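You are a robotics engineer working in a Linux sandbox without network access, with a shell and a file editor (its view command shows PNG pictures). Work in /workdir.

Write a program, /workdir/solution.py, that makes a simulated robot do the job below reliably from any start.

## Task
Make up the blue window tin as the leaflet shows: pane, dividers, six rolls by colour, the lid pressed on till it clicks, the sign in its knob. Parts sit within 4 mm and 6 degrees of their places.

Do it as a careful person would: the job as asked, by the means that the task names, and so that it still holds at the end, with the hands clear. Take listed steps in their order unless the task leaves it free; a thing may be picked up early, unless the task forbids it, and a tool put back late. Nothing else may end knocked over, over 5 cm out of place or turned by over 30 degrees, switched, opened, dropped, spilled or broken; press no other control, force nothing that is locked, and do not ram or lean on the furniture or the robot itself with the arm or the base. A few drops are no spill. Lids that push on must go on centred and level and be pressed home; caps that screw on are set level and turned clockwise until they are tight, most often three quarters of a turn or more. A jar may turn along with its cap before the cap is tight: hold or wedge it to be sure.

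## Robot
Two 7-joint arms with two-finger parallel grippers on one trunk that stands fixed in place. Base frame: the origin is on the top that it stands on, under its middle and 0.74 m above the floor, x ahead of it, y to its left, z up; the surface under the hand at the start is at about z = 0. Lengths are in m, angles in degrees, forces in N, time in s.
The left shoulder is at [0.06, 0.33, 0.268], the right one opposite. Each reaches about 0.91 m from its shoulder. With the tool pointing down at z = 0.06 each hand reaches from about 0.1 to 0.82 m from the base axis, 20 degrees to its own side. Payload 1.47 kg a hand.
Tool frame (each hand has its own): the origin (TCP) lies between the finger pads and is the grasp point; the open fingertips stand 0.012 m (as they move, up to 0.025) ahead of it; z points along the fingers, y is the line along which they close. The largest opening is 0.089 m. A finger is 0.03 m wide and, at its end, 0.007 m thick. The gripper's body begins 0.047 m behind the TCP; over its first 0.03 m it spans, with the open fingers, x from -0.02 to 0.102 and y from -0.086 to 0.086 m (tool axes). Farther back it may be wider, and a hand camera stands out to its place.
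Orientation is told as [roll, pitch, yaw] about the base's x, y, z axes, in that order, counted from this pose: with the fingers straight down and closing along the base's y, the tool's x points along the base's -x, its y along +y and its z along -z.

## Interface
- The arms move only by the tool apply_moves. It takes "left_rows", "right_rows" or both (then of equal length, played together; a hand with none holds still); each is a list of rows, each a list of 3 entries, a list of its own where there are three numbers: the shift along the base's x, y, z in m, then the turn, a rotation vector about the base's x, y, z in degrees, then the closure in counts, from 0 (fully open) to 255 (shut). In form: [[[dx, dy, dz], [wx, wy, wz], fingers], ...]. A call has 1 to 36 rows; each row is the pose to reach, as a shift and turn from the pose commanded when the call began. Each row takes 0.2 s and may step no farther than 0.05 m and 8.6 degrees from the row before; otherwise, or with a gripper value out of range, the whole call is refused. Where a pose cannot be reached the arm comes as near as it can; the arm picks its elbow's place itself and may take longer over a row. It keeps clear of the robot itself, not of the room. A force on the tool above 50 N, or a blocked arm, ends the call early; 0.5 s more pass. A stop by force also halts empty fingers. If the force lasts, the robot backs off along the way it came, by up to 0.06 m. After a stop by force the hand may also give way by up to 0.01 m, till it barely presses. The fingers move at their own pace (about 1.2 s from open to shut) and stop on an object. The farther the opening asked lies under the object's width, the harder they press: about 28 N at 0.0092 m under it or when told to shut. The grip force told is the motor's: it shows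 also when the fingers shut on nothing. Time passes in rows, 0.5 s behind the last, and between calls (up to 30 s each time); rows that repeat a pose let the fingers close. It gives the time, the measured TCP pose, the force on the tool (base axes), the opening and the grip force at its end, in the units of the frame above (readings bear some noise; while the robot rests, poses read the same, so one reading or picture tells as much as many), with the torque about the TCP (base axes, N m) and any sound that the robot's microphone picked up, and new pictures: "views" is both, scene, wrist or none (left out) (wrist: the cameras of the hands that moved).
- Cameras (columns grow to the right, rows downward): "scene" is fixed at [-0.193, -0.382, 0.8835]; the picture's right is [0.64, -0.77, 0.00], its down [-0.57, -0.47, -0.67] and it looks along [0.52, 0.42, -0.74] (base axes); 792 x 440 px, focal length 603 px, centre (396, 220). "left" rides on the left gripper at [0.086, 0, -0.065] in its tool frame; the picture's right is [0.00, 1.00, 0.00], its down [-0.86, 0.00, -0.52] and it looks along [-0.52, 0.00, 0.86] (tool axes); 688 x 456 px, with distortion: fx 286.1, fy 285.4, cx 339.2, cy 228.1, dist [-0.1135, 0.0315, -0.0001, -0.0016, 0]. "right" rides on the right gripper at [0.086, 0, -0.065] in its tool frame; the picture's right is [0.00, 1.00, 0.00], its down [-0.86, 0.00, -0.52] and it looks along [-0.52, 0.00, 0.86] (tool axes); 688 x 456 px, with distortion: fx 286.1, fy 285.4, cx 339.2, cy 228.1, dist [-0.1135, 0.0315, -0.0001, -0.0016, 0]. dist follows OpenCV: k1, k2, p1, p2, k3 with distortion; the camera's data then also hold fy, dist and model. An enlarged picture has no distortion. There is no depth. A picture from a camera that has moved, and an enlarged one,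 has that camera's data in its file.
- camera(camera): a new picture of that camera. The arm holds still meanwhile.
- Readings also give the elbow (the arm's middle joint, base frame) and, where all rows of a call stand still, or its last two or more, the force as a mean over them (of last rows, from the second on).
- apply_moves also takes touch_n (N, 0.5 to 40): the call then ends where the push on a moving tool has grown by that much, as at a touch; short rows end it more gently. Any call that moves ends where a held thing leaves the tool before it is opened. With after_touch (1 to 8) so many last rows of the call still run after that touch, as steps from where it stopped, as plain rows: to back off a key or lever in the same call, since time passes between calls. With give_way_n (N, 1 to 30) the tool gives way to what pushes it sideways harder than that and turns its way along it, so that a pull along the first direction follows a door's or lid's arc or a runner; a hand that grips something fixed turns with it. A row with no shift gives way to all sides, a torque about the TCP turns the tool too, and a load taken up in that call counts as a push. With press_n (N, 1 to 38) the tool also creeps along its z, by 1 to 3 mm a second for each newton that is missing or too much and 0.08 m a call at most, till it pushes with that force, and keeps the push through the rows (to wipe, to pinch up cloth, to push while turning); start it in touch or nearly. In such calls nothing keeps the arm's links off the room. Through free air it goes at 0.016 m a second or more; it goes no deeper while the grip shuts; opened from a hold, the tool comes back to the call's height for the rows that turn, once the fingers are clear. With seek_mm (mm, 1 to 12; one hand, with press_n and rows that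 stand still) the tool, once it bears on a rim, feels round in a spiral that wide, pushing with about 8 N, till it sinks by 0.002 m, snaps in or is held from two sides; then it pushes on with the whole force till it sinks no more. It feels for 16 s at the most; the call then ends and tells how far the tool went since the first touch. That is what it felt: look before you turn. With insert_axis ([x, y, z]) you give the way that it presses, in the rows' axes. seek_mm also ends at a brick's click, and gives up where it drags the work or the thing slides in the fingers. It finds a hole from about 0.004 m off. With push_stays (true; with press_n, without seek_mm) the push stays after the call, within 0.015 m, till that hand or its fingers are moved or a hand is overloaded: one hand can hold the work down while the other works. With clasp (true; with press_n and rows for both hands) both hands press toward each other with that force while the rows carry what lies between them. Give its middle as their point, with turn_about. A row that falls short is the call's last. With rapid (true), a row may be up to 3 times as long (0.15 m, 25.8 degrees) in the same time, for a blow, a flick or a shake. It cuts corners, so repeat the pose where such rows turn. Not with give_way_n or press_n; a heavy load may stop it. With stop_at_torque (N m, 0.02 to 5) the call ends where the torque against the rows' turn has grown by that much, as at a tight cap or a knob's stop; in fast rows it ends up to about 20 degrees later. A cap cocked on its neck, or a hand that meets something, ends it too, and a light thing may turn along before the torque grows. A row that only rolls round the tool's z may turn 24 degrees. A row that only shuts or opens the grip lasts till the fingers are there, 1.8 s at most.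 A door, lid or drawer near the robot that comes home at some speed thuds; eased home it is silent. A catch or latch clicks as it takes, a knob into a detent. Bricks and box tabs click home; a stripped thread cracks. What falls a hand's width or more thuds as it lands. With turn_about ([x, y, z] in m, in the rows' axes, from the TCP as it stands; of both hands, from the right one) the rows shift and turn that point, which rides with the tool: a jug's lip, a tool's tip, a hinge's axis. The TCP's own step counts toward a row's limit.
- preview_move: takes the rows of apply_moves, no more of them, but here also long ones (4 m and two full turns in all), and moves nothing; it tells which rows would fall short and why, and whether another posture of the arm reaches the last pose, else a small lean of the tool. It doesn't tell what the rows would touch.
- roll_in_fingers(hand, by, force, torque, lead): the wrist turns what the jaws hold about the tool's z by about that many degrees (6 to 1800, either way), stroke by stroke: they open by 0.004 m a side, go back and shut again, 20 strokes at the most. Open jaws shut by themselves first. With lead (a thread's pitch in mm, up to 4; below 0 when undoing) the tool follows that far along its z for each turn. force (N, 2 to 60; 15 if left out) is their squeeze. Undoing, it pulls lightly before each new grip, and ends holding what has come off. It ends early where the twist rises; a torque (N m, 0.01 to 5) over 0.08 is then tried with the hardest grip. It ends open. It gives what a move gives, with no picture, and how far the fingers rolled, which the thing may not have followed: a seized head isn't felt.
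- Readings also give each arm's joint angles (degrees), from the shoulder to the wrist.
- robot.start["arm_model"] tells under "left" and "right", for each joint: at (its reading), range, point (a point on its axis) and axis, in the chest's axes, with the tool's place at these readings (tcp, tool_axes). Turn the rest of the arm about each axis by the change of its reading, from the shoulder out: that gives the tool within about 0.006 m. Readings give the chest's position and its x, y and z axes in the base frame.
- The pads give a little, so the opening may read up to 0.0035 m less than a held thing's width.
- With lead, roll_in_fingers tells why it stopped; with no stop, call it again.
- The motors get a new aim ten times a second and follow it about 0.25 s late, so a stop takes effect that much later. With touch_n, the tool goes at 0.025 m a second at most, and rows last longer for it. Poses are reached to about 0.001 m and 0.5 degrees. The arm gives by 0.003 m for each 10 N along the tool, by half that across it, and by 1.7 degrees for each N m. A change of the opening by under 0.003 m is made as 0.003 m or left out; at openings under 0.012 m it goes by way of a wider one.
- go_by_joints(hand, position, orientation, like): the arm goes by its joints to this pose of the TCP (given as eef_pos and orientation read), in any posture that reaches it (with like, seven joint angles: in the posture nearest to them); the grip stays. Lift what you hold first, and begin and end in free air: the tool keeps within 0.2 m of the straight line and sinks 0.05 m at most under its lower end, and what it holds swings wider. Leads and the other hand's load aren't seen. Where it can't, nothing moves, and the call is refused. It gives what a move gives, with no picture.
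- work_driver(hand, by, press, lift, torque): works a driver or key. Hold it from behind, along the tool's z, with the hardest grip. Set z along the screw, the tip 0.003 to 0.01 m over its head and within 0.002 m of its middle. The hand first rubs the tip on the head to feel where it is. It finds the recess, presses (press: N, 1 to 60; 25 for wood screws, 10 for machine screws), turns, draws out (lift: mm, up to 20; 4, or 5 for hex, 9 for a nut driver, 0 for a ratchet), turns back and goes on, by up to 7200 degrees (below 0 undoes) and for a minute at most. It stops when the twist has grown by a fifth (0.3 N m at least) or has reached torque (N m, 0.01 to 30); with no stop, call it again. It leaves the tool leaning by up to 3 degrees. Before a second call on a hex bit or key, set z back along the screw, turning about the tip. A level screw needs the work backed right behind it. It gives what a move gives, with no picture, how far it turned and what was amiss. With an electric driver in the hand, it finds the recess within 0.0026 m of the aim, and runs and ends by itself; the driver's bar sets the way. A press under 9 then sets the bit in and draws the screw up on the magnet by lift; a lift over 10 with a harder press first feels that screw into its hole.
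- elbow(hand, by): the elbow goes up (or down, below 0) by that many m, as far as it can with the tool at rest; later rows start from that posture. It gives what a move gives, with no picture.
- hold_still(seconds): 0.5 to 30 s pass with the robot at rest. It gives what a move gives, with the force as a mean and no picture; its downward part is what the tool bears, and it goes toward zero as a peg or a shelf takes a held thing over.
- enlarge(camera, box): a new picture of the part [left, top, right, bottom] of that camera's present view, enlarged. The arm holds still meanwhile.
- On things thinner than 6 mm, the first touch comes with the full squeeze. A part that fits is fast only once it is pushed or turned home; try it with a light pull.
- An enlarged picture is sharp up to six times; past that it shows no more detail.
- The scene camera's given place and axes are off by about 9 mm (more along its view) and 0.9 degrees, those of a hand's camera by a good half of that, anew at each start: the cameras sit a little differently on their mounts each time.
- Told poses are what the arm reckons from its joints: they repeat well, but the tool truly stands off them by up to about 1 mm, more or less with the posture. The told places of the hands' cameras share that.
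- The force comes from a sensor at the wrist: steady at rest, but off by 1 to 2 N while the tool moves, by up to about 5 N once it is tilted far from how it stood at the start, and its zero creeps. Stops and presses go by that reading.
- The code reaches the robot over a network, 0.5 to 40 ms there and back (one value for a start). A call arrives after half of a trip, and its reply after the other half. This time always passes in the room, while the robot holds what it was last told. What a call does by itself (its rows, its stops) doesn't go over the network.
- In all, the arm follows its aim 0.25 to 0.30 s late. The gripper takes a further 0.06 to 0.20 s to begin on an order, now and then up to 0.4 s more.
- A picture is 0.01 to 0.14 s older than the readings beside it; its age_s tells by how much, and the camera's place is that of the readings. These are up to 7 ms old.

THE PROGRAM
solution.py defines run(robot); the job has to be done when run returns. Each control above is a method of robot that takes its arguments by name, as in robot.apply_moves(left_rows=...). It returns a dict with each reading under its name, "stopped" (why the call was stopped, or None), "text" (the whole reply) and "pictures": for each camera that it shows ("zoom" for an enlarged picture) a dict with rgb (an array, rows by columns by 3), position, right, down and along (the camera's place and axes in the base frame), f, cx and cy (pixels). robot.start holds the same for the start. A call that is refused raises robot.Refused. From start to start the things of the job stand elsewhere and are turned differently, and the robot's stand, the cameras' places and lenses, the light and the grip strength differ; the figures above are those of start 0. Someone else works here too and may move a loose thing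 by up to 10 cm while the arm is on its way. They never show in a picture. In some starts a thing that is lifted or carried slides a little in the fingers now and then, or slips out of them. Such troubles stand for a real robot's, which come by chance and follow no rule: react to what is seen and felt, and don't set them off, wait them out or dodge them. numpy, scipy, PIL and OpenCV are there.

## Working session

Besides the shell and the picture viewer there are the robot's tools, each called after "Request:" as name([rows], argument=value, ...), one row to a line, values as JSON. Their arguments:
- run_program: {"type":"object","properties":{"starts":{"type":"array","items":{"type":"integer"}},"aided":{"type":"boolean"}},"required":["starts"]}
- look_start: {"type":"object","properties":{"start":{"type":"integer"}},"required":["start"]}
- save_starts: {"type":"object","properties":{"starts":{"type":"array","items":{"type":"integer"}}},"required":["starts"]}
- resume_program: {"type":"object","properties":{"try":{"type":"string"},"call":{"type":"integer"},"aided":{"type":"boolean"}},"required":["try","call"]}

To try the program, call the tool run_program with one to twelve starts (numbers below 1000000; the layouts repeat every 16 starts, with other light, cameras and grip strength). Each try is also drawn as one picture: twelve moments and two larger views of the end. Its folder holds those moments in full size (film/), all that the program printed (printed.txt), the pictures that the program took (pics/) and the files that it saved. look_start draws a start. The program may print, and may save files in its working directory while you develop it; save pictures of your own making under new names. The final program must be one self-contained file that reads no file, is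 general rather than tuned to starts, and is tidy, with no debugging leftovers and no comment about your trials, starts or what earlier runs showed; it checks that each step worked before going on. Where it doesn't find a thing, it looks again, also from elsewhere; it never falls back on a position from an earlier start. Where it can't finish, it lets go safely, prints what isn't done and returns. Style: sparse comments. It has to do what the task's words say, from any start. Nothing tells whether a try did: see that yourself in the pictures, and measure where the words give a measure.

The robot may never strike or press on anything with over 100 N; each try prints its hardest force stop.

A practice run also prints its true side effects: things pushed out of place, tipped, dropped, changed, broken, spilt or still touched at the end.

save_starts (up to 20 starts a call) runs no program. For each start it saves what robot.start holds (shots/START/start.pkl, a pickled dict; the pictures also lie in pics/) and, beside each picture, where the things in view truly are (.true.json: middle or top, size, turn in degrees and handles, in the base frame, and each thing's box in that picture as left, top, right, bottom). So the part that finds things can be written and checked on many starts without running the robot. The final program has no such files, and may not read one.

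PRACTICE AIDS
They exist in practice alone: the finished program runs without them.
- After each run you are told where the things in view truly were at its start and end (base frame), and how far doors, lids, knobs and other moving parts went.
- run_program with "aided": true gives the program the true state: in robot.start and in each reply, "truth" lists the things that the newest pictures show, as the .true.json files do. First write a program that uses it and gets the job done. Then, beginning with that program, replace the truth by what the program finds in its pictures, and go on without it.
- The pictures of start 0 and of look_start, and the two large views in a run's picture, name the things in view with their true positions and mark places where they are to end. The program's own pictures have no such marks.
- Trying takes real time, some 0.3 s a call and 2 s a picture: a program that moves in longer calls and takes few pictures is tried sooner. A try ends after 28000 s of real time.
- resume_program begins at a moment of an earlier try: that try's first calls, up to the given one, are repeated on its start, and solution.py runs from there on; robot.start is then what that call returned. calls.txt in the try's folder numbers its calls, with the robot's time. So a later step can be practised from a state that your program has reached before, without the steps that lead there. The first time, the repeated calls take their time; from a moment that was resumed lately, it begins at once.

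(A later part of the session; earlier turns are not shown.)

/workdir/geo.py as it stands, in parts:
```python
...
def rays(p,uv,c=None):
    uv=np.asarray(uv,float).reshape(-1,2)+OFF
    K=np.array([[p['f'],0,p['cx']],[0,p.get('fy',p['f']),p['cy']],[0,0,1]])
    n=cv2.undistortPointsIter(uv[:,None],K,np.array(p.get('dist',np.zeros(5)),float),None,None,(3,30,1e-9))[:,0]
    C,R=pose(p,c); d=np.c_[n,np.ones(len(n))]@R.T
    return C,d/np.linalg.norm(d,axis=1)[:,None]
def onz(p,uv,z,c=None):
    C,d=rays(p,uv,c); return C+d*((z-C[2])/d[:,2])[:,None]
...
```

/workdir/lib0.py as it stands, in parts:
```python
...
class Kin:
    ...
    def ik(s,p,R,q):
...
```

View /workdir/v/a.png

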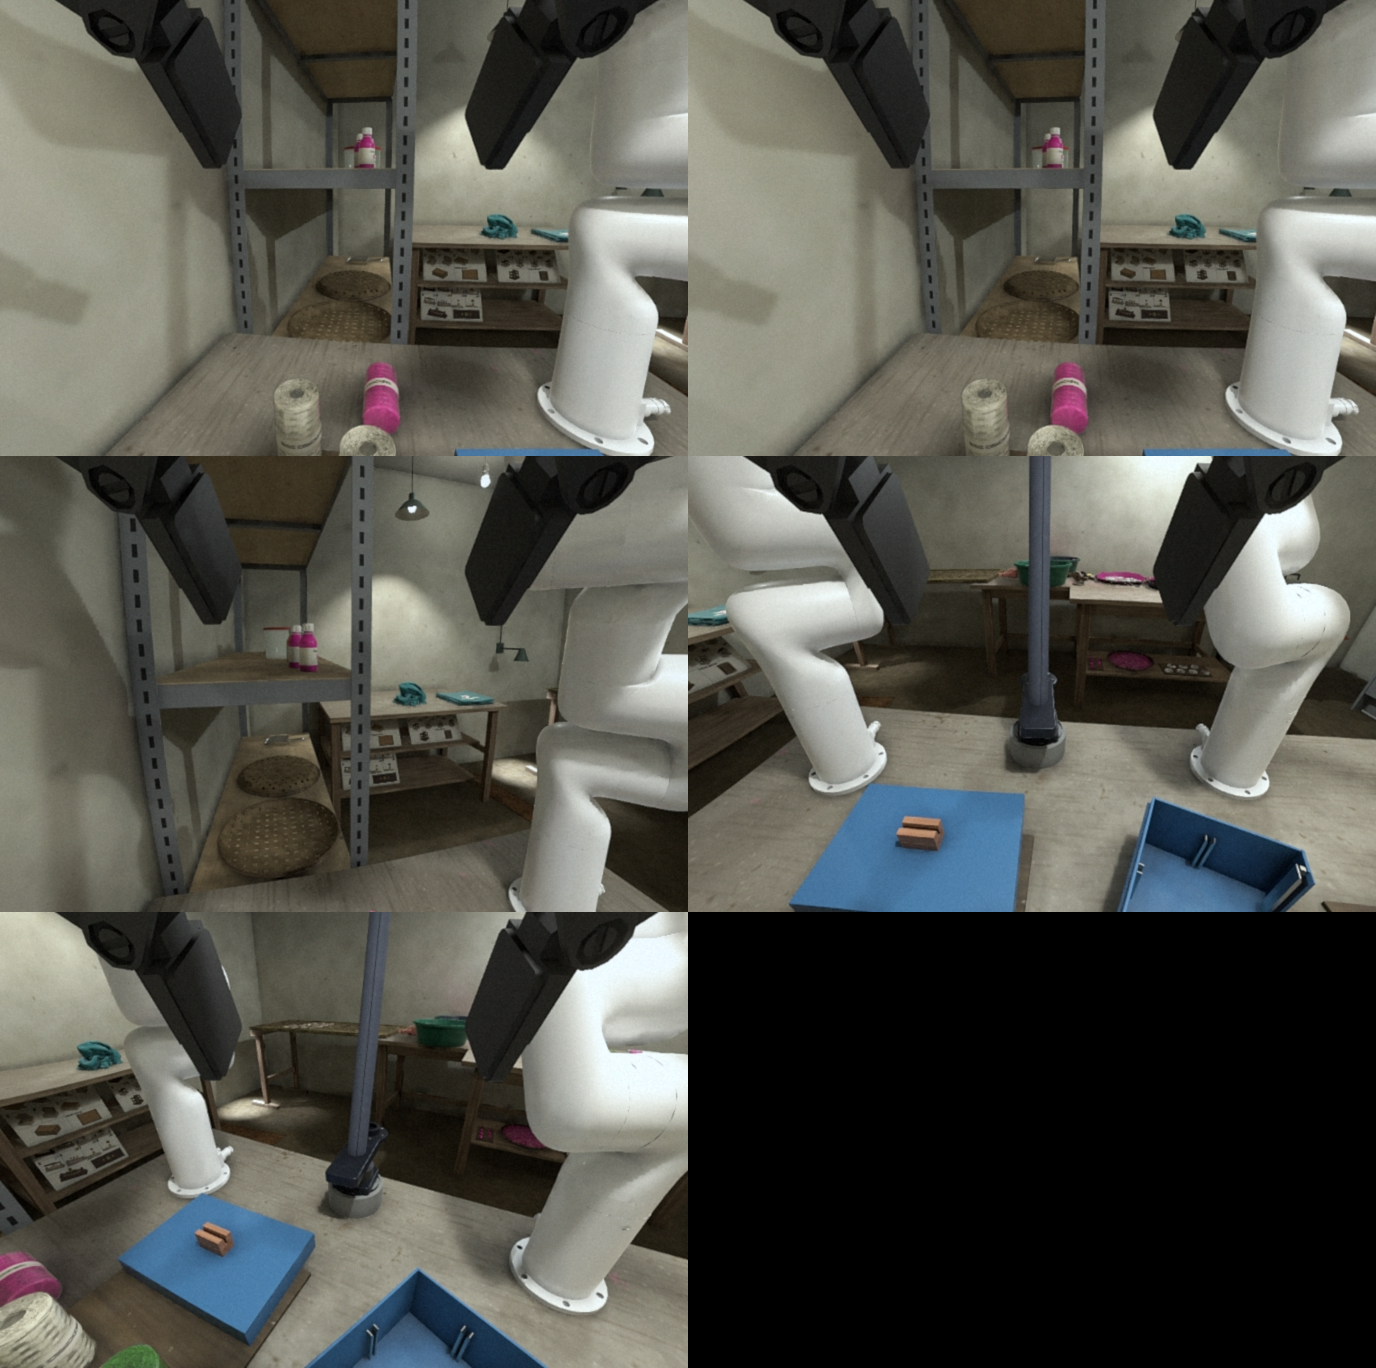

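```bash
cd /workdir
cat > t4.py <<'EOF'
from geo import *
L=pickle.load(open('runs/006_start0/log.pkl','rb'))
for i,p in enumerate(L): print(i,p['side'],p['f'],end=' | ')
def flip(u,v): return (687-u,451-v)
def at(name,k,uv,z):
    P=onz(L[k],[flip(*q) for q in uv],z)*1000; print('\n',name,P.round(1).tolist(),np.linalg.norm(np.diff(P,axis=0),axis=1).round(1))
at('knob',12,[(277,63),(328,60),(369,57),(419,52),(444,278),(389,283),(344,288),(291,292),(277,63)],0.067)
at('lid',11,[(223,85),(459,69),(544,422),(197,451),(223,85)],0.037)
at('lid',11,[(223,85),(459,69),(544,422),(197,451),(223,85)],0.035)
at('slot',2,[(337,170),(388,173)],0.064)
at('slot',2,[(337,280),(359,281)],0.036)
at('slot short',3,[(342,208),(367,209)],0.036)
at('long',1,[(168,122),(286,125),(298,126),(411,129),(423,130),(540,132)],0.064)
# knob end face
p=L[12]
def onplane(k,uv,P0,n):
    C,d=rays(L[k],[flip(*q) for q in uv]); return C+d*(((P0-C)@n)/(d@n))[:,None]
A=onz(p,[flip(291,292),flip(444,278),flip(277,63)],0.067); n=A[2]-A[0]; n/=np.linalg.norm(n)
Q=onplane(12,[(291,292),(444,278),(357,297),(381,295),(359,326),(383,324),(298,332),(305,366),(444,354)],A[0],n); e=(A[1]-A[0]);e/=np.linalg.norm(e)
print(np.c_[(Q-A[0])@e,Q[:,2]].round(4))
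EOF
python3 t4.py
```

```text
0 left 286.1 | 1 left 533.1 | 2 left 1663.3 | 3 left 1677.0 | 4 left 1614.3 | 5 left 1070.1 | 6 left 286.1 | 7 left 533.1 | 8 left 286.1 | 9 left 1685.0 | 10 right 286.1 | 11 right 527.9 | 12 right 1679.0 | 13 right 286.1 | 14 right 950.9 | 15 right 286.1 | 16 right 952.2 | 17 right 286.1 | 18 right 1114.5 | 
 knob [[201.0, -112.4, 67.0], [209.8, -113.0, 67.0], [216.9, -113.4, 67.0], [225.7, -113.6, 67.0], [223.5, -158.7, 67.0], [214.7, -158.3, 67.0], [207.5, -158.1, 67.0], [199.0, -157.6, 67.0], [201.0, -112.4, 67.0]] [ 8.8  7.1  8.8 45.1  8.9  7.2  8.5 45.3]

 lid [[136.4, -13.8, 37.0], [300.0, -21.6, 37.0], [288.6, -256.5, 37.0], [126.1, -244.2, 37.0], [136.4, -13.8, 37.0]] [163.7 235.2 163.  230.6]

 lid [[135.9, -11.7, 35.0], [300.7, -19.6, 35.0], [289.2, -256.3, 35.0], [125.5, -243.8, 35.0], [135.9, -11.7, 35.0]] [165.  237.  164.2 232.3]

 slot [[443.6, 405.6, 64.0], [442.8, 396.3, 64.0]] [9.4]

 slot [[439.9, 403.2, 36.0], [439.7, 398.9, 36.0]] [4.3]

 slot short [[393.5, 471.3, 36.0], [393.3, 466.7, 36.0]] [4.6]

 long [[448.3, 543.8, 64.0], [445.9, 475.2, 64.0], [445.1, 468.2, 64.0], [442.7, 403.2, 64.0], [442.0, 396.4, 64.0], [440.4, 329.6, 64.0]] [68.6  7.  65.1  6.9 66.8]
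[[0.     0.067 ]
 [0.0245 0.067 ]
 [0.0104 0.0633]
 [0.0143 0.0632]
 [0.0102 0.053 ]
 [0.0142 0.053 ]
 [0.     0.0529]
 [0.0002 0.0399]
 [0.0244 0.0394]]
```

```bash
cd /workdir
cat > proto.py <<'EOF'
import numpy as np, pickle, cv2
from scipy.spatial.transform import Rotation as Rot
R0=np.diag([-1.,1,-1]); UP=np.array([0,0,1.])
def ori(r,p,y): return Rot.from_euler('xyz',[r,p,y],degrees=True).as_matrix()@R0
def rz(a): return Rot.from_euler('z',a,degrees=True).as_matrix()
def counts(w): return float(np.clip(255*(1-w/0.089),0,255))
EOF
sed -n '/^class Kin/,$p' lib0.py >> proto.py
cat >> proto.py <<'EOF'
class Arm:
    def __init__(s,robot,side):
        s.robot,s.side,s.g=robot,side,0; s.up(robot.start); s.K=Kin(robot,side); s.sg=1 if side=='right' else -1
    def up(s,r,tag=None):
        k=s.side; s.r=r; s.p=np.array(r[k+'_eef_pos']); s.R=ori(*r[k+'_orientation']); s.w=r[k+'_width']; s.F=np.array(r[k+'_wrist_force'])
        if tag:
            extra=[l for l in r['text'].split('\n') if not l.startswith(('left','right','chest','clock'))]
            print(' ',k[0],tag,'t',r['clock'],s.p,r[k+'_orientation'],'w',s.w,r[k+'_gripper_force'],'F',s.F,r[k+'_torque'],extra or '')
        return r
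    def az(s,p): return np.degrees(np.arctan2(p[1]+0.33*s.sg,p[0]-0.06))
    def best(s,p,yaws): return min(yaws,key=lambda y:abs(180-(y-s.az(p))%360))
    def travel(s,p,R,j3=0):
        e=Rot.from_matrix(R@R0).as_euler('xyz',degrees=True); az=s.az(p)
        q=s.K.ik(np.array(p),R,np.radians([s.sg*az-j3,-20,j3,130,0,75,s.sg*(180-(e[2]-az)%360)]))
        return s.up(s.robot.go_by_joints(hand=s.side,position=list(map(float,p)),orientation=e.tolist(),like=np.degrees(q).tolist()),'travel')
    def move(s,p,R=None,step=0.03,tag='move',**kw):
        R=s.R if R is None else R
        d=np.array(p)-s.p; w=Rot.from_matrix(R@s.R.T).as_rotvec(degrees=True)
        n=int(min(36,max(1,np.ceil(np.linalg.norm(d)/step),np.ceil(np.linalg.norm(w)/8))))
        rows=[[(d*(i+1)/n).tolist(),(w*(i+1)/n).tolist(),s.g] for i in range(n)]
        return s.up(s.robot.apply_moves(**{s.side+'_rows':rows},**kw),tag)
    def settle(s,p,R):
        for i in range(3):
            s.move(p,R,tag=None)
            e=s.p-p; a=Rot.from_matrix(s.R@R.T).as_rotvec(degrees=True); print('    settle',(e*1000).round(1),a.round(2))
            if np.linalg.norm(e)<0.0004 and abs(a).max()<0.2: break
    def grip(s,w):
        s.g=counts(w); return s.up(s.robot.apply_moves(**{s.side+'_rows':[[[0,0,0],[0,0,0],s.g]]*3}),'grip %g'%w)
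def run(robot):
    L=Arm(robot,'left'); Rr=Arm(robot,'right')
    def truth(name,cam='scene'):
        ts=robot.camera(camera=cam)['truth']; return [t for t in ts if t['name']==name]
    T0=lambda n:[t for t in robot.start['truth'] if t['name']==n]
    def tin(cam):
        t=(truth('blue window tin',cam) or T0('blue window tin'))[0]; Rz=rz(t['yaw']); c=np.array(t['centre'])*[1,1,0]-Rz@[0,0.0015,0]; return c,Rz,t['yaw']
    def show(name,cam,near):
        ts=truth(name,cam)
        if ts: t=min(ts,key=lambda t:np.linalg.norm(np.array(t['centre'])-near)); print('  TRUE',name,t['centre'],t['yaw'],t['tilt']); return t
    def plate(t,at,turn,off,foot):
        print('==',t['name'],t['centre']); h=t['size'][2]
        c=np.array(t['centre']); y=L.best(c,[t['yaw'],t['yaw']+180])
        g=c+rz(y)@[off,0,0]+UP*(h/2+0.005)
        L.travel(g+UP*0.12,ori(0,0,y)); t2=show(t['name'],'left',c); L.grip(0.022); L.settle(g+UP*0.03,ori(0,0,y))
        L.move(g,ori(0,0,y),touch_n=5); L.grip(0)
        L.move(g*[1,1,0]+UP*0.25,tag='lift'); show(t['name'],'left',L.p)
        if L.w<0.001: return
        c,Rz,ty=tin('scene'); y=L.best(c,[ty+turn,ty+turn+180]); g=c+Rz@at+rz(y)@[off,0,0]+UP*(foot+h+0.005)
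        L.travel(g*[1,1,0]+UP*0.26,ori(0,0,y)); show(t['name'],'left',L.p)
        if L.w<0.001: return
        top=0.1 if foot<0.05 else foot+0.025
        L.settle(g+UP*(top-foot),ori(0,0,y)); L.move(g-UP*0.003,ori(0,0,y),step=0.006,touch_n=6,tag='insert'); print('  short by',L.p[2]-g[2])
        L.grip(0.016); L.move(L.p*[1,1,0]+UP*0.28,tag=None); show(t['name'],'left',g)
    Rr.travel([0.35,-0.3,0.33],ori(0,0,180))
    plate(T0('window pane')[0],[0,-0.0709,0],0,0,0.003)
    plate(T0('long divider')[0],[0,0.0041,0],0,0,0.003)
    for t,x in zip(T0('short divider'),(-0.036,0.036)): plate(t,[x,0.0041,0],90,0.032,0.003)
    L.travel([0.33,0.36,0.33],ori(0,0,180))
    for col,x in (('white',-0.072),('pink',0),('green',0.072)):
        for t,yy in zip(T0(col+' cracker roll'),(0.039,-0.032)):
            print('==',t['name'],t['centre'])
            if t['tilt']>10: continue
            c=np.array(t['centre']); g=c+UP*0.034
            Rr.travel(g+UP*0.15,ori(0,0,135)); t=show(t['name'],'right',c) or t
            if t['tilt']>10: continue
            c=np.array(t['centre']); g=c+UP*0.034
            Rr.grip(0.068); Rr.move(g+UP*0.06,ori(0,0,135),tag=None); Rr.move(g,touch_n=5); Rr.grip(0.04)
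            Rr.move(g*[1,1,0]+UP*0.25,tag='lift'); show(t['name'],'right',Rr.p)
            if Rr.w<0.043: continue
            c,Rz,ty=tin('scene'); y=Rr.best(c,[ty+45+90*k for k in range(4)]); g=c+Rz@[x,yy,0.003+0.083]
            Rr.travel(g*[1,1,0]+UP*0.25,ori(0,0,y)); show(t['name'],'right',Rr.p)
            if Rr.w<0.043: continue
            Rr.settle(g+UP*0.11,ori(0,0,y)); Rr.move(g-UP*0.003,ori(0,0,y),step=0.006,touch_n=4,tag='insert'); print('  short by',Rr.p[2]-g[2])
            Rr.grip(0.058); Rr.move(Rr.p*[1,1,0]+UP*0.25,tag=None); show(t['name'],'right',g)
    t=T0('blue tin lid')[0]; print('== lid',t); c=np.array(t['centre']); y=Rr.best(c,[t['yaw'],t['yaw']+180])
    Rr.travel(c+UP*0.18,ori(0,0,y)); t=show(t['name'],'right',c) or t;  c=np.array(t['centre']); g=c+UP*0.031; y=Rr.best(c,[t['yaw'],t['yaw']+180])
    Rr.grip(0.05); Rr.settle(g+UP*0.04,ori(0,0,y)); Rr.move(g,touch_n=5); Rr.grip(0); Rr.move(g*[1,1,0]+UP*0.25,tag='lift'); show(t['name'],'right',Rr.p)
    c,Rz,ty=tin('scene'); y=Rr.best(c,[ty,ty+180]); g=c+UP*(0.076+0.0605)
    Rr.travel(g*[1,1,0]+UP*0.25,ori(0,0,y)); show(t['name'],'right',Rr.p)
    if Rr.w>0.01:
        Rr.settle(g+UP*0.035,ori(0,0,y)); Rr.move(g-UP*0.01,ori(0,0,y),step=0.003,touch_n=4,tag='lid'); show(t['name'],'right',Rr.p)
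        for f in (10,20,30,38):
            Rr.up(robot.apply_moves(right_rows=[[[0,0,0],[0,0,0],Rr.g]]*8,press_n=f),'press %d'%f)
            if 'click' in Rr.r['text']: break
        Rr.grip(0.05); Rr.move(Rr.p*[1,1,0]+UP*0.25,tag=None); lid=show(t['name'],'right',g)
    Rr.travel([0.35,-0.3,0.33],ori(0,0,180))
    plate(T0('yellow sign')[0],[0,0,0],0,0,0.076+0.045)
    L.travel([0.33,0.36,0.33],ori(0,0,180))
EOF
cp proto.py solution.py
```

```text
(no output)
```

Request:
run_program(starts=[2], aided=true)

```text
start 2: the program ran to its end; ended at 310 s after 224 calls; force stops 0; side effects: none; picture: runs/009_start2/film.png
truly, at the start (base frame, m): blue window tin middle [0.214, 0.095, 0.045], turned 8.0 degrees; window pane middle [0.422, 0.351, 0.05], turned -92.0 degrees; long divider middle [0.372, 0.354, 0.036], turned -92.0 degrees; short divider middle [0.271, 0.328, 0.036], turned -92.0 degrees; short divider middle [0.323, 0.386, 0.036], turned -92.0 degrees; yellow sign middle [0.222, 0.36, 0.036], turned -92.0 degrees; white cracker roll middle [0.398, -0.251, 0.057], turned -78.0 degrees; white cracker roll middle [0.484, -0.332, 0.057], turned -38.0 degrees; pink cracker roll middle [0.402, -0.336, 0.057], turned -38.0 degrees; pink cracker roll middle [0.477, -0.162, 0.057], turned -118.0 degrees; green cracker roll middle [0.395, -0.166, 0.057], turned -118.0 degrees; green cracker roll middle [0.48, -0.247, 0.057], turned -78.0 degrees; blue tin lid middle [0.238, -0.22, 0.037], turned 90.0 degrees; cracker tin leaflet middle [0.61, 0.082, 0.133], turned -86.0 degrees; roll board middle [0.346, -0.253, 0.004], turned -88.0 degrees; slotted board middle [0.322, 0.356, 0.011], turned -92.0 degrees
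truly, at the end (base frame, m): blue window tin middle [0.213, 0.101, 0.045], turned 8.0 degrees; window pane middle [0.224, 0.029, 0.046], turned -172.0 degrees; long divider middle [0.371, 0.354, 0.036], turned -92.0 degrees; short divider middle [0.178, 0.098, 0.032], turned 98.0 degrees; short divider middle [0.249, 0.108, 0.032], turned 98.0 degrees; yellow sign middle [0.214, 0.1, 0.151], turned -172.0 degrees; white cracker roll middle [0.147, 0.058, 0.053], turned 64.0 degrees; pink cracker roll middle [0.219, 0.068, 0.053], turned -20.0 degrees; green cracker roll middle [0.289, 0.078, 0.053], turned 20.0 degrees; blue tin lid middle [0.214, 0.1, 0.108], turned 8.0 degrees; slotted board middle [0.322, 0.356, 0.011], turned -92.0 degrees; roll board middle [0.346, -0.253, 0.004], turned -88.0 degrees
ess 10 t 273.5 [0.2121 0.0977 0.14  ] [-0.3, 0.3, -172.3] w 0.0239 27.7 F [-2.1 -4.7  8.3] [0.02, -0.13, -0.02] 
  r press 20 t 275.7 [0.2124 0.0982 0.1397] [-0.2, 0.2, -172.3] w 0.0239 27.8 F [-3.9 -8.  19.1] [-0.27, 0.02, -0.07] 
  r press 30 t 277.8 [0.2133 0.0997 0.1385] [-0.3, 0.3, -172.3] w 0.0239 28.0 F [ -4.1 -11.   28.4] [-0.3, 0.04, -0.03] ['heard: snap']
  r press 38 t 279.9 [0.2141 0.1002 0.134 ] [-0.3, 0.3, -172.3] w 0.0239 27.4 F [ -4.2 -13.1  36.2] [-0.51, 0.08, 0.01] 
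  r grip 0.05 t 282.5 [0.2136 0.0995 0.1341] [-0.2, 0.3, -172.3] w 0.0496 0.1 F [-0.1  0.1  0.5] [0.01, -0.04, 0.01] 
  TRUE blue tin lid [0.214, 0.1, 0.108] 8.0 0
  r travel t 285.9 [ 0.3502 -0.3003  0.33  ] [-0.1, -0.1, -179.8] w 0.0496 0.0 F [-0.2  0.2  0.5] [0.0, -0.05, 0.01] 
== yellow sign [0.222, 0.36, 0.036]
  l travel t 288.3 [0.2219 0.3597 0.188 ] [0.0, 0.0, -92.2] w 0.016 0.0 F [ 0.5 -0.1 -0.1] [-0.02, 0.07, -0.01] 
  TRUE yellow sign [0.222, 0.36, 0.036] -92.0 0
  l grip 0.022 t 289.6 [0.2219 0.3596 0.1882] [0.0, 0.0, -92.1] w 0.022 0.1 F [ 0.8 -0.2 -0.3] [0.0, 0.1, -0.01] 
    settle [-0.2  0.4  0.3] [-0.1  0.  -0.1]
    settle [0.3 0.3 0. ] [0.  0.  0.4]
    settle [ 0.   0.2 -0.2] [ 0.   0.  -0.1]
  l move t 294.7 [0.2221 0.3591 0.0689] [0.0, -0.1, -92.1] w 0.022 0.2 F [ 0.2  0.  -0.1] [-0.04, 0.02, -0.02] 
  l grip 0 t 296.4 [0.222  0.3591 0.0689] [0.0, -0.1, -92.1] w 0.0028 25.2 F [ 0.4  0.  -0.1] [-0.03, 0.05, -0.02] 
  l lift t 298.4 [0.2215 0.3604 0.2503] [0.0, -0.1, -92.1] w 0.0028 25.0 F [ 0.6  0.1 -0.3] [-0.05, 0.08, -0.02] 
  TRUE yellow sign [0.222, 0.361, 0.217] -92.0 0
  l travel t 300.4 [0.2129 0.0984 0.2599] [0.0, 0.1, -172.1] w 0.0028 24.2 F [ 0.6  0.  -0.3] [-0.04, 0.08, -0.02] 
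  TRUE yellow sign [0.214, 0.099, 0.227] -172.0 0
    settle [ 0.1  1.5 -0.1] [ 0.01 -0.1   0.1 ]
    settle [ 0.2 -0.  -0.1] [-0.04  0.3  -0.  ]
    settle [ 0.2 -0.1  0. ] [ 0.01 -0.1  -0.  ]
  l insert t 304.9 [0.2132 0.0994 0.184 ] [0.0, 0.1, -172.0] w 0.0028 25.3 F [0.4 0.1 0.2] [0.01, 0.09, -0.02] ["stopped in row 5 (left hand): the force on the tool changed by as much as was asked; the commanded pose now lies on the row's line, as far along as the tool got"]
  short by 0.0030000000000000027
  l grip 0.016 t 306.4 [0.2132 0.0994 0.184 ] [0.0, 0.1, -172.0] w 0.016 0.0 F [ 0.7 -0.2 -0.2] [0.0, 0.08, -0.01] 
  TRUE yellow sign [0.214, 0.1, 0.151] -172.0 0
  l travel t 309.8 [0.3296 0.3608 0.3298] [0.2, -0.1, -179.9] w 0.016 0.0 F [ 0.4  0.2 -0.6] [-0.06, 0.07, -0.02]
```

```bash
cd /workdir; cd $(ls -d runs/* | tail -1); pwd; head -62 printed.txt | cut -c1-260
```

```text
/workdir/runs/009_start2
  r travel t 3.5 [ 0.3499 -0.2996  0.3304] [0.0, -0.1, 179.9] w 0.0888 0.1 F [0.1 0.2 0. ] [-0.01, 0.0, 0.0] 
== window pane [0.422, 0.351, 0.05]
  l travel t 8.8 [0.4217 0.3506 0.2168] [-0.1, 0.0, -92.1] w 0.0888 0.0 F [ 0.2  0.3 -0.3] [-0.06, 0.03, 0.0] 
  TRUE window pane [0.422, 0.351, 0.05] -92.0 0
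  l grip 0.022 t 10.9 [0.4217 0.3506 0.2167] [-0.1, 0.0, -92.1] w 0.0216 0.0 F [ 0.   0.2 -0.3] [-0.04, 0.0, -0.01] 
    settle [-0.1  1.   0.1] [ 0.01  0.2  -0.1 ]
    settle [ 0.1 -0.6  0.2] [ 0.09 -0.4   0.4 ]
    settle [-0.1  0.3  0.2] [ 0.   0.1 -0.1]
  l move t 15.3 [0.4223 0.3504 0.0967] [-0.1, 0.0, -92.1] w 0.0216 0.0 F [ 0.2  0.3 -0.2] [-0.04, 0.03, -0.01] 
  l grip 0 t 17.0 [0.4222 0.3504 0.0964] [-0.1, 0.0, -92.1] w 0.0028 25.0 F [-0.1  0.1 -0.3] [-0.04, 0.03, -0.02] 
  l lift t 18.8 [0.4217 0.3511 0.2506] [-0.1, 0.0, -92.1] w 0.0028 25.0 F [-0.2  0.2 -1. ] [-0.05, -0.02, -0.01] 
  TRUE window pane [0.422, 0.352, 0.204] -92.0 0
  l travel t 21.0 [0.2236 0.0225 0.2603] [-0.2, 0.0, -172.0] w 0.0028 25.6 F [ 0.   0.2 -0.8] [-0.04, 0.01, -0.01] 
  TRUE window pane [0.225, 0.023, 0.214] -172.0 0
    settle [ 0.5  1.  -0.6] [-0.2  -0.03 -0.  ]
    settle [-0.3 -0.   0.5] [-0.2  -0.03  0.1 ]
    settle [-0.3 -0.1  0.3] [0.3  0.04 0.1 ]
  l insert t 28.4 [0.225  0.0231 0.0923] [0.1, 0.0, -171.9] w 0.0028 25.0 F [-0.2  0.5  0.2] [-0.09, 0.07, -0.01] ["stopped in row 17 (left hand): the force on the tool changed by as much as was asked; the commanded pose now lies on the row's line, as far alon
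  short by 0.00029999999999998084
  l grip 0.016 t 29.8 [0.225  0.0232 0.0922] [0.1, 0.0, -171.9] w 0.016 0.0 F [-0.1  0.5 -0.1] [-0.07, -0.03, -0.01] 
  TRUE window pane [0.226, 0.023, 0.046] -172.0 0
== long divider [0.372, 0.354, 0.036]
  l travel t 33.9 [0.3717 0.3545 0.1887] [-0.2, -0.1, -91.8] w 0.016 0.2 F [ 0.2  0.1 -0.2] [-0.02, 0.02, -0.01] 
  TRUE long divider [0.372, 0.354, 0.036] -92.0 0
  l grip 0.022 t 35.3 [0.3718 0.3544 0.1886] [-0.2, -0.1, -91.9] w 0.022 0.0 F [ 0.3  0.1 -0.3] [-0.02, 0.05, -0.02] 
    settle [ 0.2 -0.6  0.4] [0.  0.1 0.1]
    settle [-0.2  0.1 -0.1] [-0.01 -0.2  -0.2 ]
  l move t 39.0 [0.3721 0.3544 0.0692] [0.2, 0.0, -92.2] w 0.022 0.0 F [-0.1  0.1 -0.4] [-0.02, -0.02, 0.0] 
  l grip 0 t 40.8 [0.372  0.3544 0.0691] [0.2, 0.0, -92.2] w 0.0028 25.5 F [-0.1 -0.1 -0.2] [0.0, -0.01, -0.01] 
  l lift t 42.0 [0.3715 0.3543 0.1676] [0.3, 0.0, -92.2] w 0.0 22.7 F [ 0.   0.2 -0.1] [-0.03, 0.0, -0.02] ['stopped in row 4 (left hand): the held thing left the tool; the commanded pose is now the measured one']
  TRUE long divider [0.371, 0.354, 0.036] -93.0 0
== short divider [0.271, 0.328, 0.036]
  l travel t 43.5 [0.2696 0.2959 0.1892] [0.2, 0.1, -92.2] w 0.0 23.2 F [ 0.1  0.4 -0.2] [-0.06, 0.0, -0.01] 
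  TRUE short divider [0.271, 0.328, 0.036] -92.0 0
  l grip 0.022 t 45.3 [0.2696 0.2959 0.189 ] [0.2, 0.1, -92.2] w 0.022 0.1 F [ 0.   0.5 -0.3] [-0.08, -0.01, -0.01] 
    settle [-0.6  0.1 -0.2] [0.1 0.1 0.3]
    settle [ 0.9  0.3 -0.1] [ 0.1 -0.  -0.2]
    settle [-0.2  0.1  0.1] [-0.4  -0.09  0.3 ]
  l move t 49.8 [0.2699 0.2957 0.0693] [-0.1, 0.1, -92.2] w 0.022 0.1 F [ 0.1  0.1 -0.1] [-0.02, 0.01, -0.02] 
  l grip 0 t 51.6 [0.2698 0.2957 0.0691] [-0.1, 0.1, -92.2] w 0.0028 25.0 F [-0.4  0.  -0.1] [-0.01, 0.02, -0.03] 
  l lift t 53.5 [0.2701 0.2959 0.25  ] [-0.2, 0.0, -92.2] w 0.0028 24.8 F [ 0.1  0.2 -0.7] [-0.04, 0.01, 0.0] 
  TRUE short divider [0.271, 0.328, 0.217] -92.0 0
  l travel t 56.6 [0.1735 0.1236 0.2604] [-0.1, 0.3, 98.0] w 0.0028 25.1 F [ 0.1  0.2 -0.4] [-0.03, 0.01, -0.01] 
  TRUE short divider [0.178, 0.092, 0.228] 98.0 0
    settle [ 0.2  0.7 -0.5] [ 0.11 -0.09  0.1 ]
    settle [ 0.1  0.4 -0.3] [ 0.21 -0.07  0.1 ]
    settle [-0.7 -0.5  0.5] [ 0.14  0.42 -0.5 ]
  l insert t 64.2 [0.1739 0.1244 0.0649] [0.0, 0.1, 98.1] w 0.0028 25.3 F [0.3 0.1 0.1] [-0.04, 0.02, -0.01] ["stopped in row 17 (left hand): the force on the tool changed by as much as was asked; the commanded pose now lies on the row's line, as far along as 
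  short by 0.000899999999999998
  l grip 0.016 t 65.8 [0.1739 0.1244 0.0649] [0.0, 0.1, 98.1] w 0.016 0.1 F [ 0.2  0.4 -0.2] [-0.08, 0.01, -0.01] 
  TRUE short divider [0.179, 0.093, 0.032] 98.0 0
== short divider [0.323, 0.386, 0.036]
  l travel t 70.7 [0.3223 0.3538 0.1891] [0.2, -0.1, -92.0] w 0.016 0.0 F [-0.3  0.4 -0.1] [-0.06, -0.06, -0.01] 
  TRUE short divider [0.323, 0.386, 0.036] -92.0 0
  l grip 0.022 t 72.0 [0.3222 0.3539 0.189 ] [0.2, -0.1, -92.0] w 0.022 0.0 F [ 0.   0.  -0.1] [-0.02, 0.0, -0.01] 
    settle [-0.4 -0.4 -0.2] [-0.1  0.1 -0. ]
    settle [0.3 0.7 0.4] [0.4  0.09 0.  ]
    settle [-0.6 -0.3 -0.4] [-0.1  0.1 -0. ]
  l move t 76.5 [0.322  0.3538 0.0691] [-0.1, -0.1, -92.0] w 0.022 0.1 F [ 0.3 -0.1  0. ] [0.01, 0.05, -0.01] 
  l grip 0 t 78.3 [0.322  0.3538 0.0691] [-0.1, -0.1, -92.0] w 0.0028 25.1 F [ 0.3  0.  -0.1] [-0.01, 0.06, -0.02] 
  l lift t 80.2 [0.3218 0.3547 0.2504] [-0.1, -0.1, -92.0] w 0.0028 24.8 F [0.2 0.2 0.1] [-0.05, 0.01, -0.03] 
  TRUE short divider [0.323, 0.387, 0.218] -92.0 0
```

```bash
cd /workdir; cd $(ls -d runs/* | tail -1); grep -v settle printed.txt | sed -n '56,200p' | grep -v 'travel' | sed 's/the force on the tool changed.*/TOUCH/' | cut -c1-170 | head -90
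```

```text
  r grip 0.068 t 99.7 [ 0.3981 -0.2507  0.241 ] [-0.1, 0.2, 135.0] w 0.068 0.1 F [-0.1  0.   0.4] [0.02, -0.02, 0.01] 
  r move t 103.9 [ 0.3974 -0.2515  0.0915] [0.2, 0.0, 135.0] w 0.068 0.1 F [-0.2 -0.1  0.5] [0.04, -0.03, 0.02] 
  r grip 0.04 t 105.6 [ 0.3974 -0.2515  0.0916] [0.1, 0.0, 135.0] w 0.0491 23.0 F [-0.2 -0.2  0.9] [0.03, -0.03, 0.02] 
  r lift t 107.4 [ 0.3981 -0.2505  0.2502] [0.2, 0.0, 135.0] w 0.0491 22.6 F [ 0.1  0.  -0.4] [0.03, 0.0, 0.01] 
  TRUE white cracker roll [0.398, -0.251, 0.216] -78.0 0
  TRUE white cracker roll [0.139, 0.122, 0.215] 20.0 0
  r insert t 118.7 [0.1375 0.1217 0.0877] [-0.1, 0.5, -127.1] w 0.0491 22.9 F [-0.3 -0.3  0.3] [0.01, -0.06, 0.0] ["stopped in row 19 (right hand): TOUCH
  short by 0.001700000000000007
  r grip 0.058 t 120.2 [0.1376 0.1216 0.0875] [0.0, 0.4, -127.1] w 0.058 0.1 F [ 0.5 -1.   0. ] [0.01, -0.06, 0.01] 
  TRUE white cracker roll [0.136, 0.124, 0.053] 19.0 0
== white cracker roll [0.484, -0.332, 0.057]
  TRUE white cracker roll [0.484, -0.332, 0.057] -38.0 0
  r grip 0.068 t 127.3 [ 0.4841 -0.3318  0.2411] [0.2, 0.0, 135.2] w 0.068 0.1 F [-0.2 -0.1  0.1] [0.03, -0.04, 0.0] 
  r move t 131.6 [ 0.4839 -0.332   0.0904] [-0.1, 0.1, 134.7] w 0.068 0.0 F [-0.1 -0.1  0.4] [0.03, -0.03, 0.01] 
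  r grip 0.04 t 133.7 [ 0.4839 -0.332   0.0905] [-0.1, 0.1, 134.7] w 0.0496 23.5 F [-0.1 -0.2  0.5] [0.05, -0.04, 0.01] 
  r lift t 135.5 [ 0.4837 -0.3321  0.2497] [0.0, 0.1, 134.7] w 0.0496 23.0 F [-0.2 -0.1 -0.3] [0.04, -0.05, 0.0] 
  TRUE white cracker roll [0.484, -0.332, 0.216] -37.0 0
  TRUE white cracker roll [0.146, 0.054, 0.214] 63.0 0
  r insert t 145.6 [0.1456 0.0543 0.0887] [0.2, -0.2, -127.0] w 0.0491 22.4 F [-0.2 -0.3  1.1] [0.04, 0.0, 0.03] ["stopped in row 20 (right hand): TOUCH
  short by 0.002700000000000008
  r grip 0.058 t 147.1 [0.1457 0.0543 0.0886] [0.2, -0.2, -127.0] w 0.058 0.2 F [ 0.2 -0.3  0.4] [0.05, -0.06, 0.01] 
  TRUE white cracker roll [0.146, 0.054, 0.053] 64.0 0
== pink cracker roll [0.402, -0.336, 0.057]
  TRUE pink cracker roll [0.402, -0.336, 0.057] -38.0 0
  r grip 0.068 t 154.2 [ 0.4017 -0.3363  0.2416] [0.0, -0.1, 134.9] w 0.068 0.1 F [-0.1  0.2  0.3] [0.0, -0.02, 0.01] 
  r move t 158.5 [ 0.4022 -0.3359  0.0909] [0.1, -0.1, 134.9] w 0.068 0.0 F [0.  0.  0.4] [0.01, 0.0, 0.02] 
  r grip 0.04 t 160.3 [ 0.4022 -0.3359  0.091 ] [0.1, -0.1, 134.9] w 0.0496 23.5 F [-0.2 -0.1  0.9] [0.01, 0.0, 0.02] 
  r lift t 162.0 [ 0.4016 -0.337   0.251 ] [0.1, -0.1, 134.9] w 0.0496 22.9 F [0.2 0.  0. ] [0.01, 0.0, 0.01] 
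  TRUE pink cracker roll [0.402, -0.337, 0.217] -38.0 0
  TRUE pink cracker roll [0.206, 0.134, 0.216] 60.0 0
  r insert t 172.0 [0.2071 0.1339 0.0871] [0.0, -0.1, -127.1] w 0.0496 23.1 F [-0.1 -0.2  1. ] [0.0, -0.03, 0.0] ["stopped in row 19 (right hand): TOUCH
  short by 0.0011000000000000038
  r grip 0.058 t 173.5 [0.2071 0.1336 0.0868] [0.1, -0.1, -127.1] w 0.058 0.1 F [ 0.4 -1.2 -0.3] [-0.06, -0.05, 0.01] 
  TRUE pink cracker roll [0.206, 0.136, 0.053] 61.0 0
== pink cracker roll [0.477, -0.162, 0.057]
  TRUE pink cracker roll [0.477, -0.162, 0.057] -118.0 0
  r grip 0.068 t 178.4 [ 0.4769 -0.1624  0.241 ] [0.0, -0.1, 135.0] w 0.0676 0.1 F [0.  0.  0.4] [0.01, -0.02, 0.01] 
  r move t 182.7 [ 0.4768 -0.1618  0.0912] [0.0, -0.1, 135.0] w 0.0676 0.1 F [-0.2  0.   0.5] [0.03, -0.04, 0.01] 
  r grip 0.04 t 184.4 [ 0.4763 -0.1619  0.091 ] [0.0, -0.1, 135.0] w 0.0496 25.0 F [-0.3  0.4  0.8] [-0.01, -0.01, 0.01] 
  r lift t 186.2 [ 0.4772 -0.1616  0.2502] [0.0, -0.1, 135.0] w 0.0496 25.4 F [-0.1 -0.2 -0.3] [0.06, -0.02, 0.02] 
  TRUE pink cracker roll [0.478, -0.162, 0.216] -118.0 0
  TRUE pink cracker roll [0.216, 0.067, 0.216] -20.0 0
  r insert t 195.9 [0.2164 0.0662 0.0872] [-0.2, -0.1, -126.6] w 0.0496 25.1 F [-0.2  0.   1.2] [-0.02, -0.06, 0.01] ["stopped in row 19 (right hand): TOUCH
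  short by 0.0012000000000000066
  r grip 0.058 t 197.4 [0.2164 0.0653 0.0868] [-0.2, -0.1, -126.6] w 0.0584 0.1 F [-0.1  0.3  0.7] [-0.02, -0.04, 0.01] 
  TRUE pink cracker roll [0.217, 0.066, 0.053] -19.0 0
== green cracker roll [0.395, -0.166, 0.057]
  TRUE green cracker roll [0.395, -0.166, 0.057] -118.0 0
  r grip 0.068 t 202.4 [ 0.3945 -0.1658  0.2408] [0.1, -0.1, 134.8] w 0.0676 0.0 F [-0.2  0.4  0.5] [-0.03, -0.04, 0.01] 
  r move t 206.5 [ 0.3945 -0.1663  0.0911] [-0.1, 0.2, 135.3] w 0.0676 0.0 F [-0.3  0.1  0.4] [0.02, -0.05, 0.01] 
  r grip 0.04 t 208.2 [ 0.3945 -0.1663  0.0913] [-0.1, 0.2, 135.3] w 0.0496 25.1 F [-0.1  0.1  0.9] [0.0, -0.01, 0.0] 
  r lift t 210.0 [ 0.3948 -0.1664  0.25  ] [-0.1, 0.2, 135.3] w 0.0496 24.5 F [-0.3  0.2 -0.1] [-0.01, -0.05, 0.02] 
  TRUE green cracker roll [0.395, -0.166, 0.216] -118.0 0
  TRUE green cracker roll [0.278, 0.146, 0.215] -20.0 0
  r insert t 221.5 [0.2781 0.1466 0.0872] [0.0, 0.1, -127.1] w 0.0496 25.6 F [-0.2  0.1  1. ] [0.0, -0.04, 0.0] ["stopped in row 19 (right hand): TOUCH
  short by 0.0012000000000000066
  r grip 0.058 t 223.0 [0.277  0.1452 0.087 ] [0.0, 0.0, -127.1] w 0.0584 0.0 F [-0.4 -1.2 -0.1] [-0.07, -0.03, 0.01] 
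  TRUE green cracker roll [0.277, 0.147, 0.053] -20.0 0
== green cracker roll [0.48, -0.247, 0.057]
  TRUE green cracker roll [0.48, -0.247, 0.057] -78.0 0
  r grip 0.068 t 229.4 [ 0.4805 -0.2469  0.2409] [0.0, -0.1, 135.0] w 0.0676 0.1 F [0.  0.1 0.5] [0.01, -0.03, 0.01] 
  r move t 233.5 [ 0.4803 -0.2472  0.0907] [0.0, -0.1, 135.0] w 0.0676 0.2 F [-0.1  0.1  0.6] [0.01, -0.04, 0.02] 
  r grip 0.04 t 235.2 [ 0.4804 -0.2472  0.0908] [0.0, -0.1, 135.0] w 0.0491 23.6 F [0.  0.1 1. ] [-0.01, -0.04, 0.02] 
  r lift t 237.1 [ 0.48   -0.2468  0.2505] [0.0, -0.1, 135.0] w 0.0491 23.9 F [-0.3  0.2 -0.2] [-0.03, -0.07, 0.0] 
  TRUE green cracker roll [0.48, -0.247, 0.217] -78.0 0
  TRUE green cracker roll [0.288, 0.078, 0.217] 20.0 0
  r insert t 248.1 [0.2869 0.0776 0.0868] [0.1, 0.0, -127.1] w 0.0491 23.8 F [0.  0.5 0.8] [0.01, -0.06, 0.0] ["stopped in row 19 (right hand): TOUCH
  short by 0.000800000000000009
  r grip 0.058 t 249.9 [0.2865 0.0779 0.0867] [0.0, 0.0, -127.1] w 0.0575 0.1 F [-1.6  2.   0.2] [0.01, -0.05, 0.0] 
  TRUE green cracker roll [0.288, 0.075, 0.053] 20.0 0
== lid {'name': 'blue tin lid', 'centre': [0.238, -0.22, 0.037], 'size': [0.23, 0.16, 0.059], 'yaw': 90.0, 'tilt': 3, 'foot_top_z': [0.0, 0.073]}
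  TRUE blue tin lid [0.238, -0.22, 0.037] 90.0 3
  r grip 0.05 t 255.2 [ 0.2382 -0.2201  0.2171] [0.0, 0.0, -89.8] w 0.05 0.0 F [-0.1  0.2  0.4] [0.0, -0.04, 0.01] 
  r move t 260.3 [ 0.2379 -0.2202  0.0685] [-0.2, -0.1, -89.9] w 0.05 0.0 F [-0.2  0.3  0.7] [-0.01, -0.05, 0.01] 
  r grip 0 t 262.1 [ 0.2381 -0.22    0.0689] [0.0, -0.1, -89.9] w 0.0239 28.1 F [0.6 0.8 2.2] [-0.03, -0.1, -0.02] 
  r lift t 264.0 [ 0.2371 -0.2204  0.2497] [-0.2, -0.1, -89.9] w 0.0239 27.9 F [ 0.1  0.4 -1.4] [-0.02, -0.01, 0.01] 
  TRUE blue tin lid [0.237, -0.22, 0.218] 90.0 1
  TRUE blue tin lid [0.213, 0.098, 0.219] 8.0 1
  r lid t 271.4 [0.212  0.0973 0.1407] [-0.1, 0.1, -172.2] w 0.0239 28.3 F [-0.1  0.2 -1.2] [-0.03, -0.04, 0.01] ["stopped in row 13 (right hand): TOUCH
  TRUE blue tin lid [0.213, 0.097, 0.109] 8.0 0
  r press 10 t 273.5 [0.2121 0.0977 0.14  ] [-0.3, 0.3, -172.3] w 0.0239 27.7 F [-2.1 -4.7  8.3] [0.02, -0.13, -0.02] 
  r press 20 t 275.7 [0.2124 0.0982 0.1397] [-0.2, 0.2, -172.3] w 0.0239 27.8 F [-3.9 -8.  19.1] [-0.27, 0.02, -0.07] 
  r press 30 t 277.8 [0.2133 0.0997 0.1385] [-0.3, 0.3, -172.3] w 0.0239 28.0 F [ -4.1 -11.   28.4] [-0.3, 0.04, -0.03] ['heard: snap']
  r press 38 t 279.9 [0.2141 0.1002 0.134 ] [-0.3, 0.3, -172.3] w 0.0239 27.4 F [ -4.2 -13.1  36.2] [-0.51, 0.08, 0.01] 
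  r grip 0.05 t 282.5 [0.2136 0.0995 0.1341] [-0.2, 0.3, -172.3] w 0.0496 0.1 F [-0.1  0.1  0.5] [0.01, -0.04, 0.01] 
  TRUE blue tin lid [0.214, 0.1, 0.108] 8.0 0
== yellow sign [0.222, 0.36, 0.036]
  TRUE yellow sign [0.222, 0.36, 0.036] -92.0 0
  l grip 0.022 t 289.6 [0.2219 0.3596 0.1882] [0.0, 0.0, -92.1] w 0.022 0.1 F [ 0.8 -0.2 -0.3] [0.0, 0.1, -0.01] 
  l move t 294.7 [0.2221 0.3591 0.0689] [0.0, -0.1, -92.1] w 0.022 0.2 F [ 0.2  0.  -0.1] [-0.04, 0.02, -0.02] 
```

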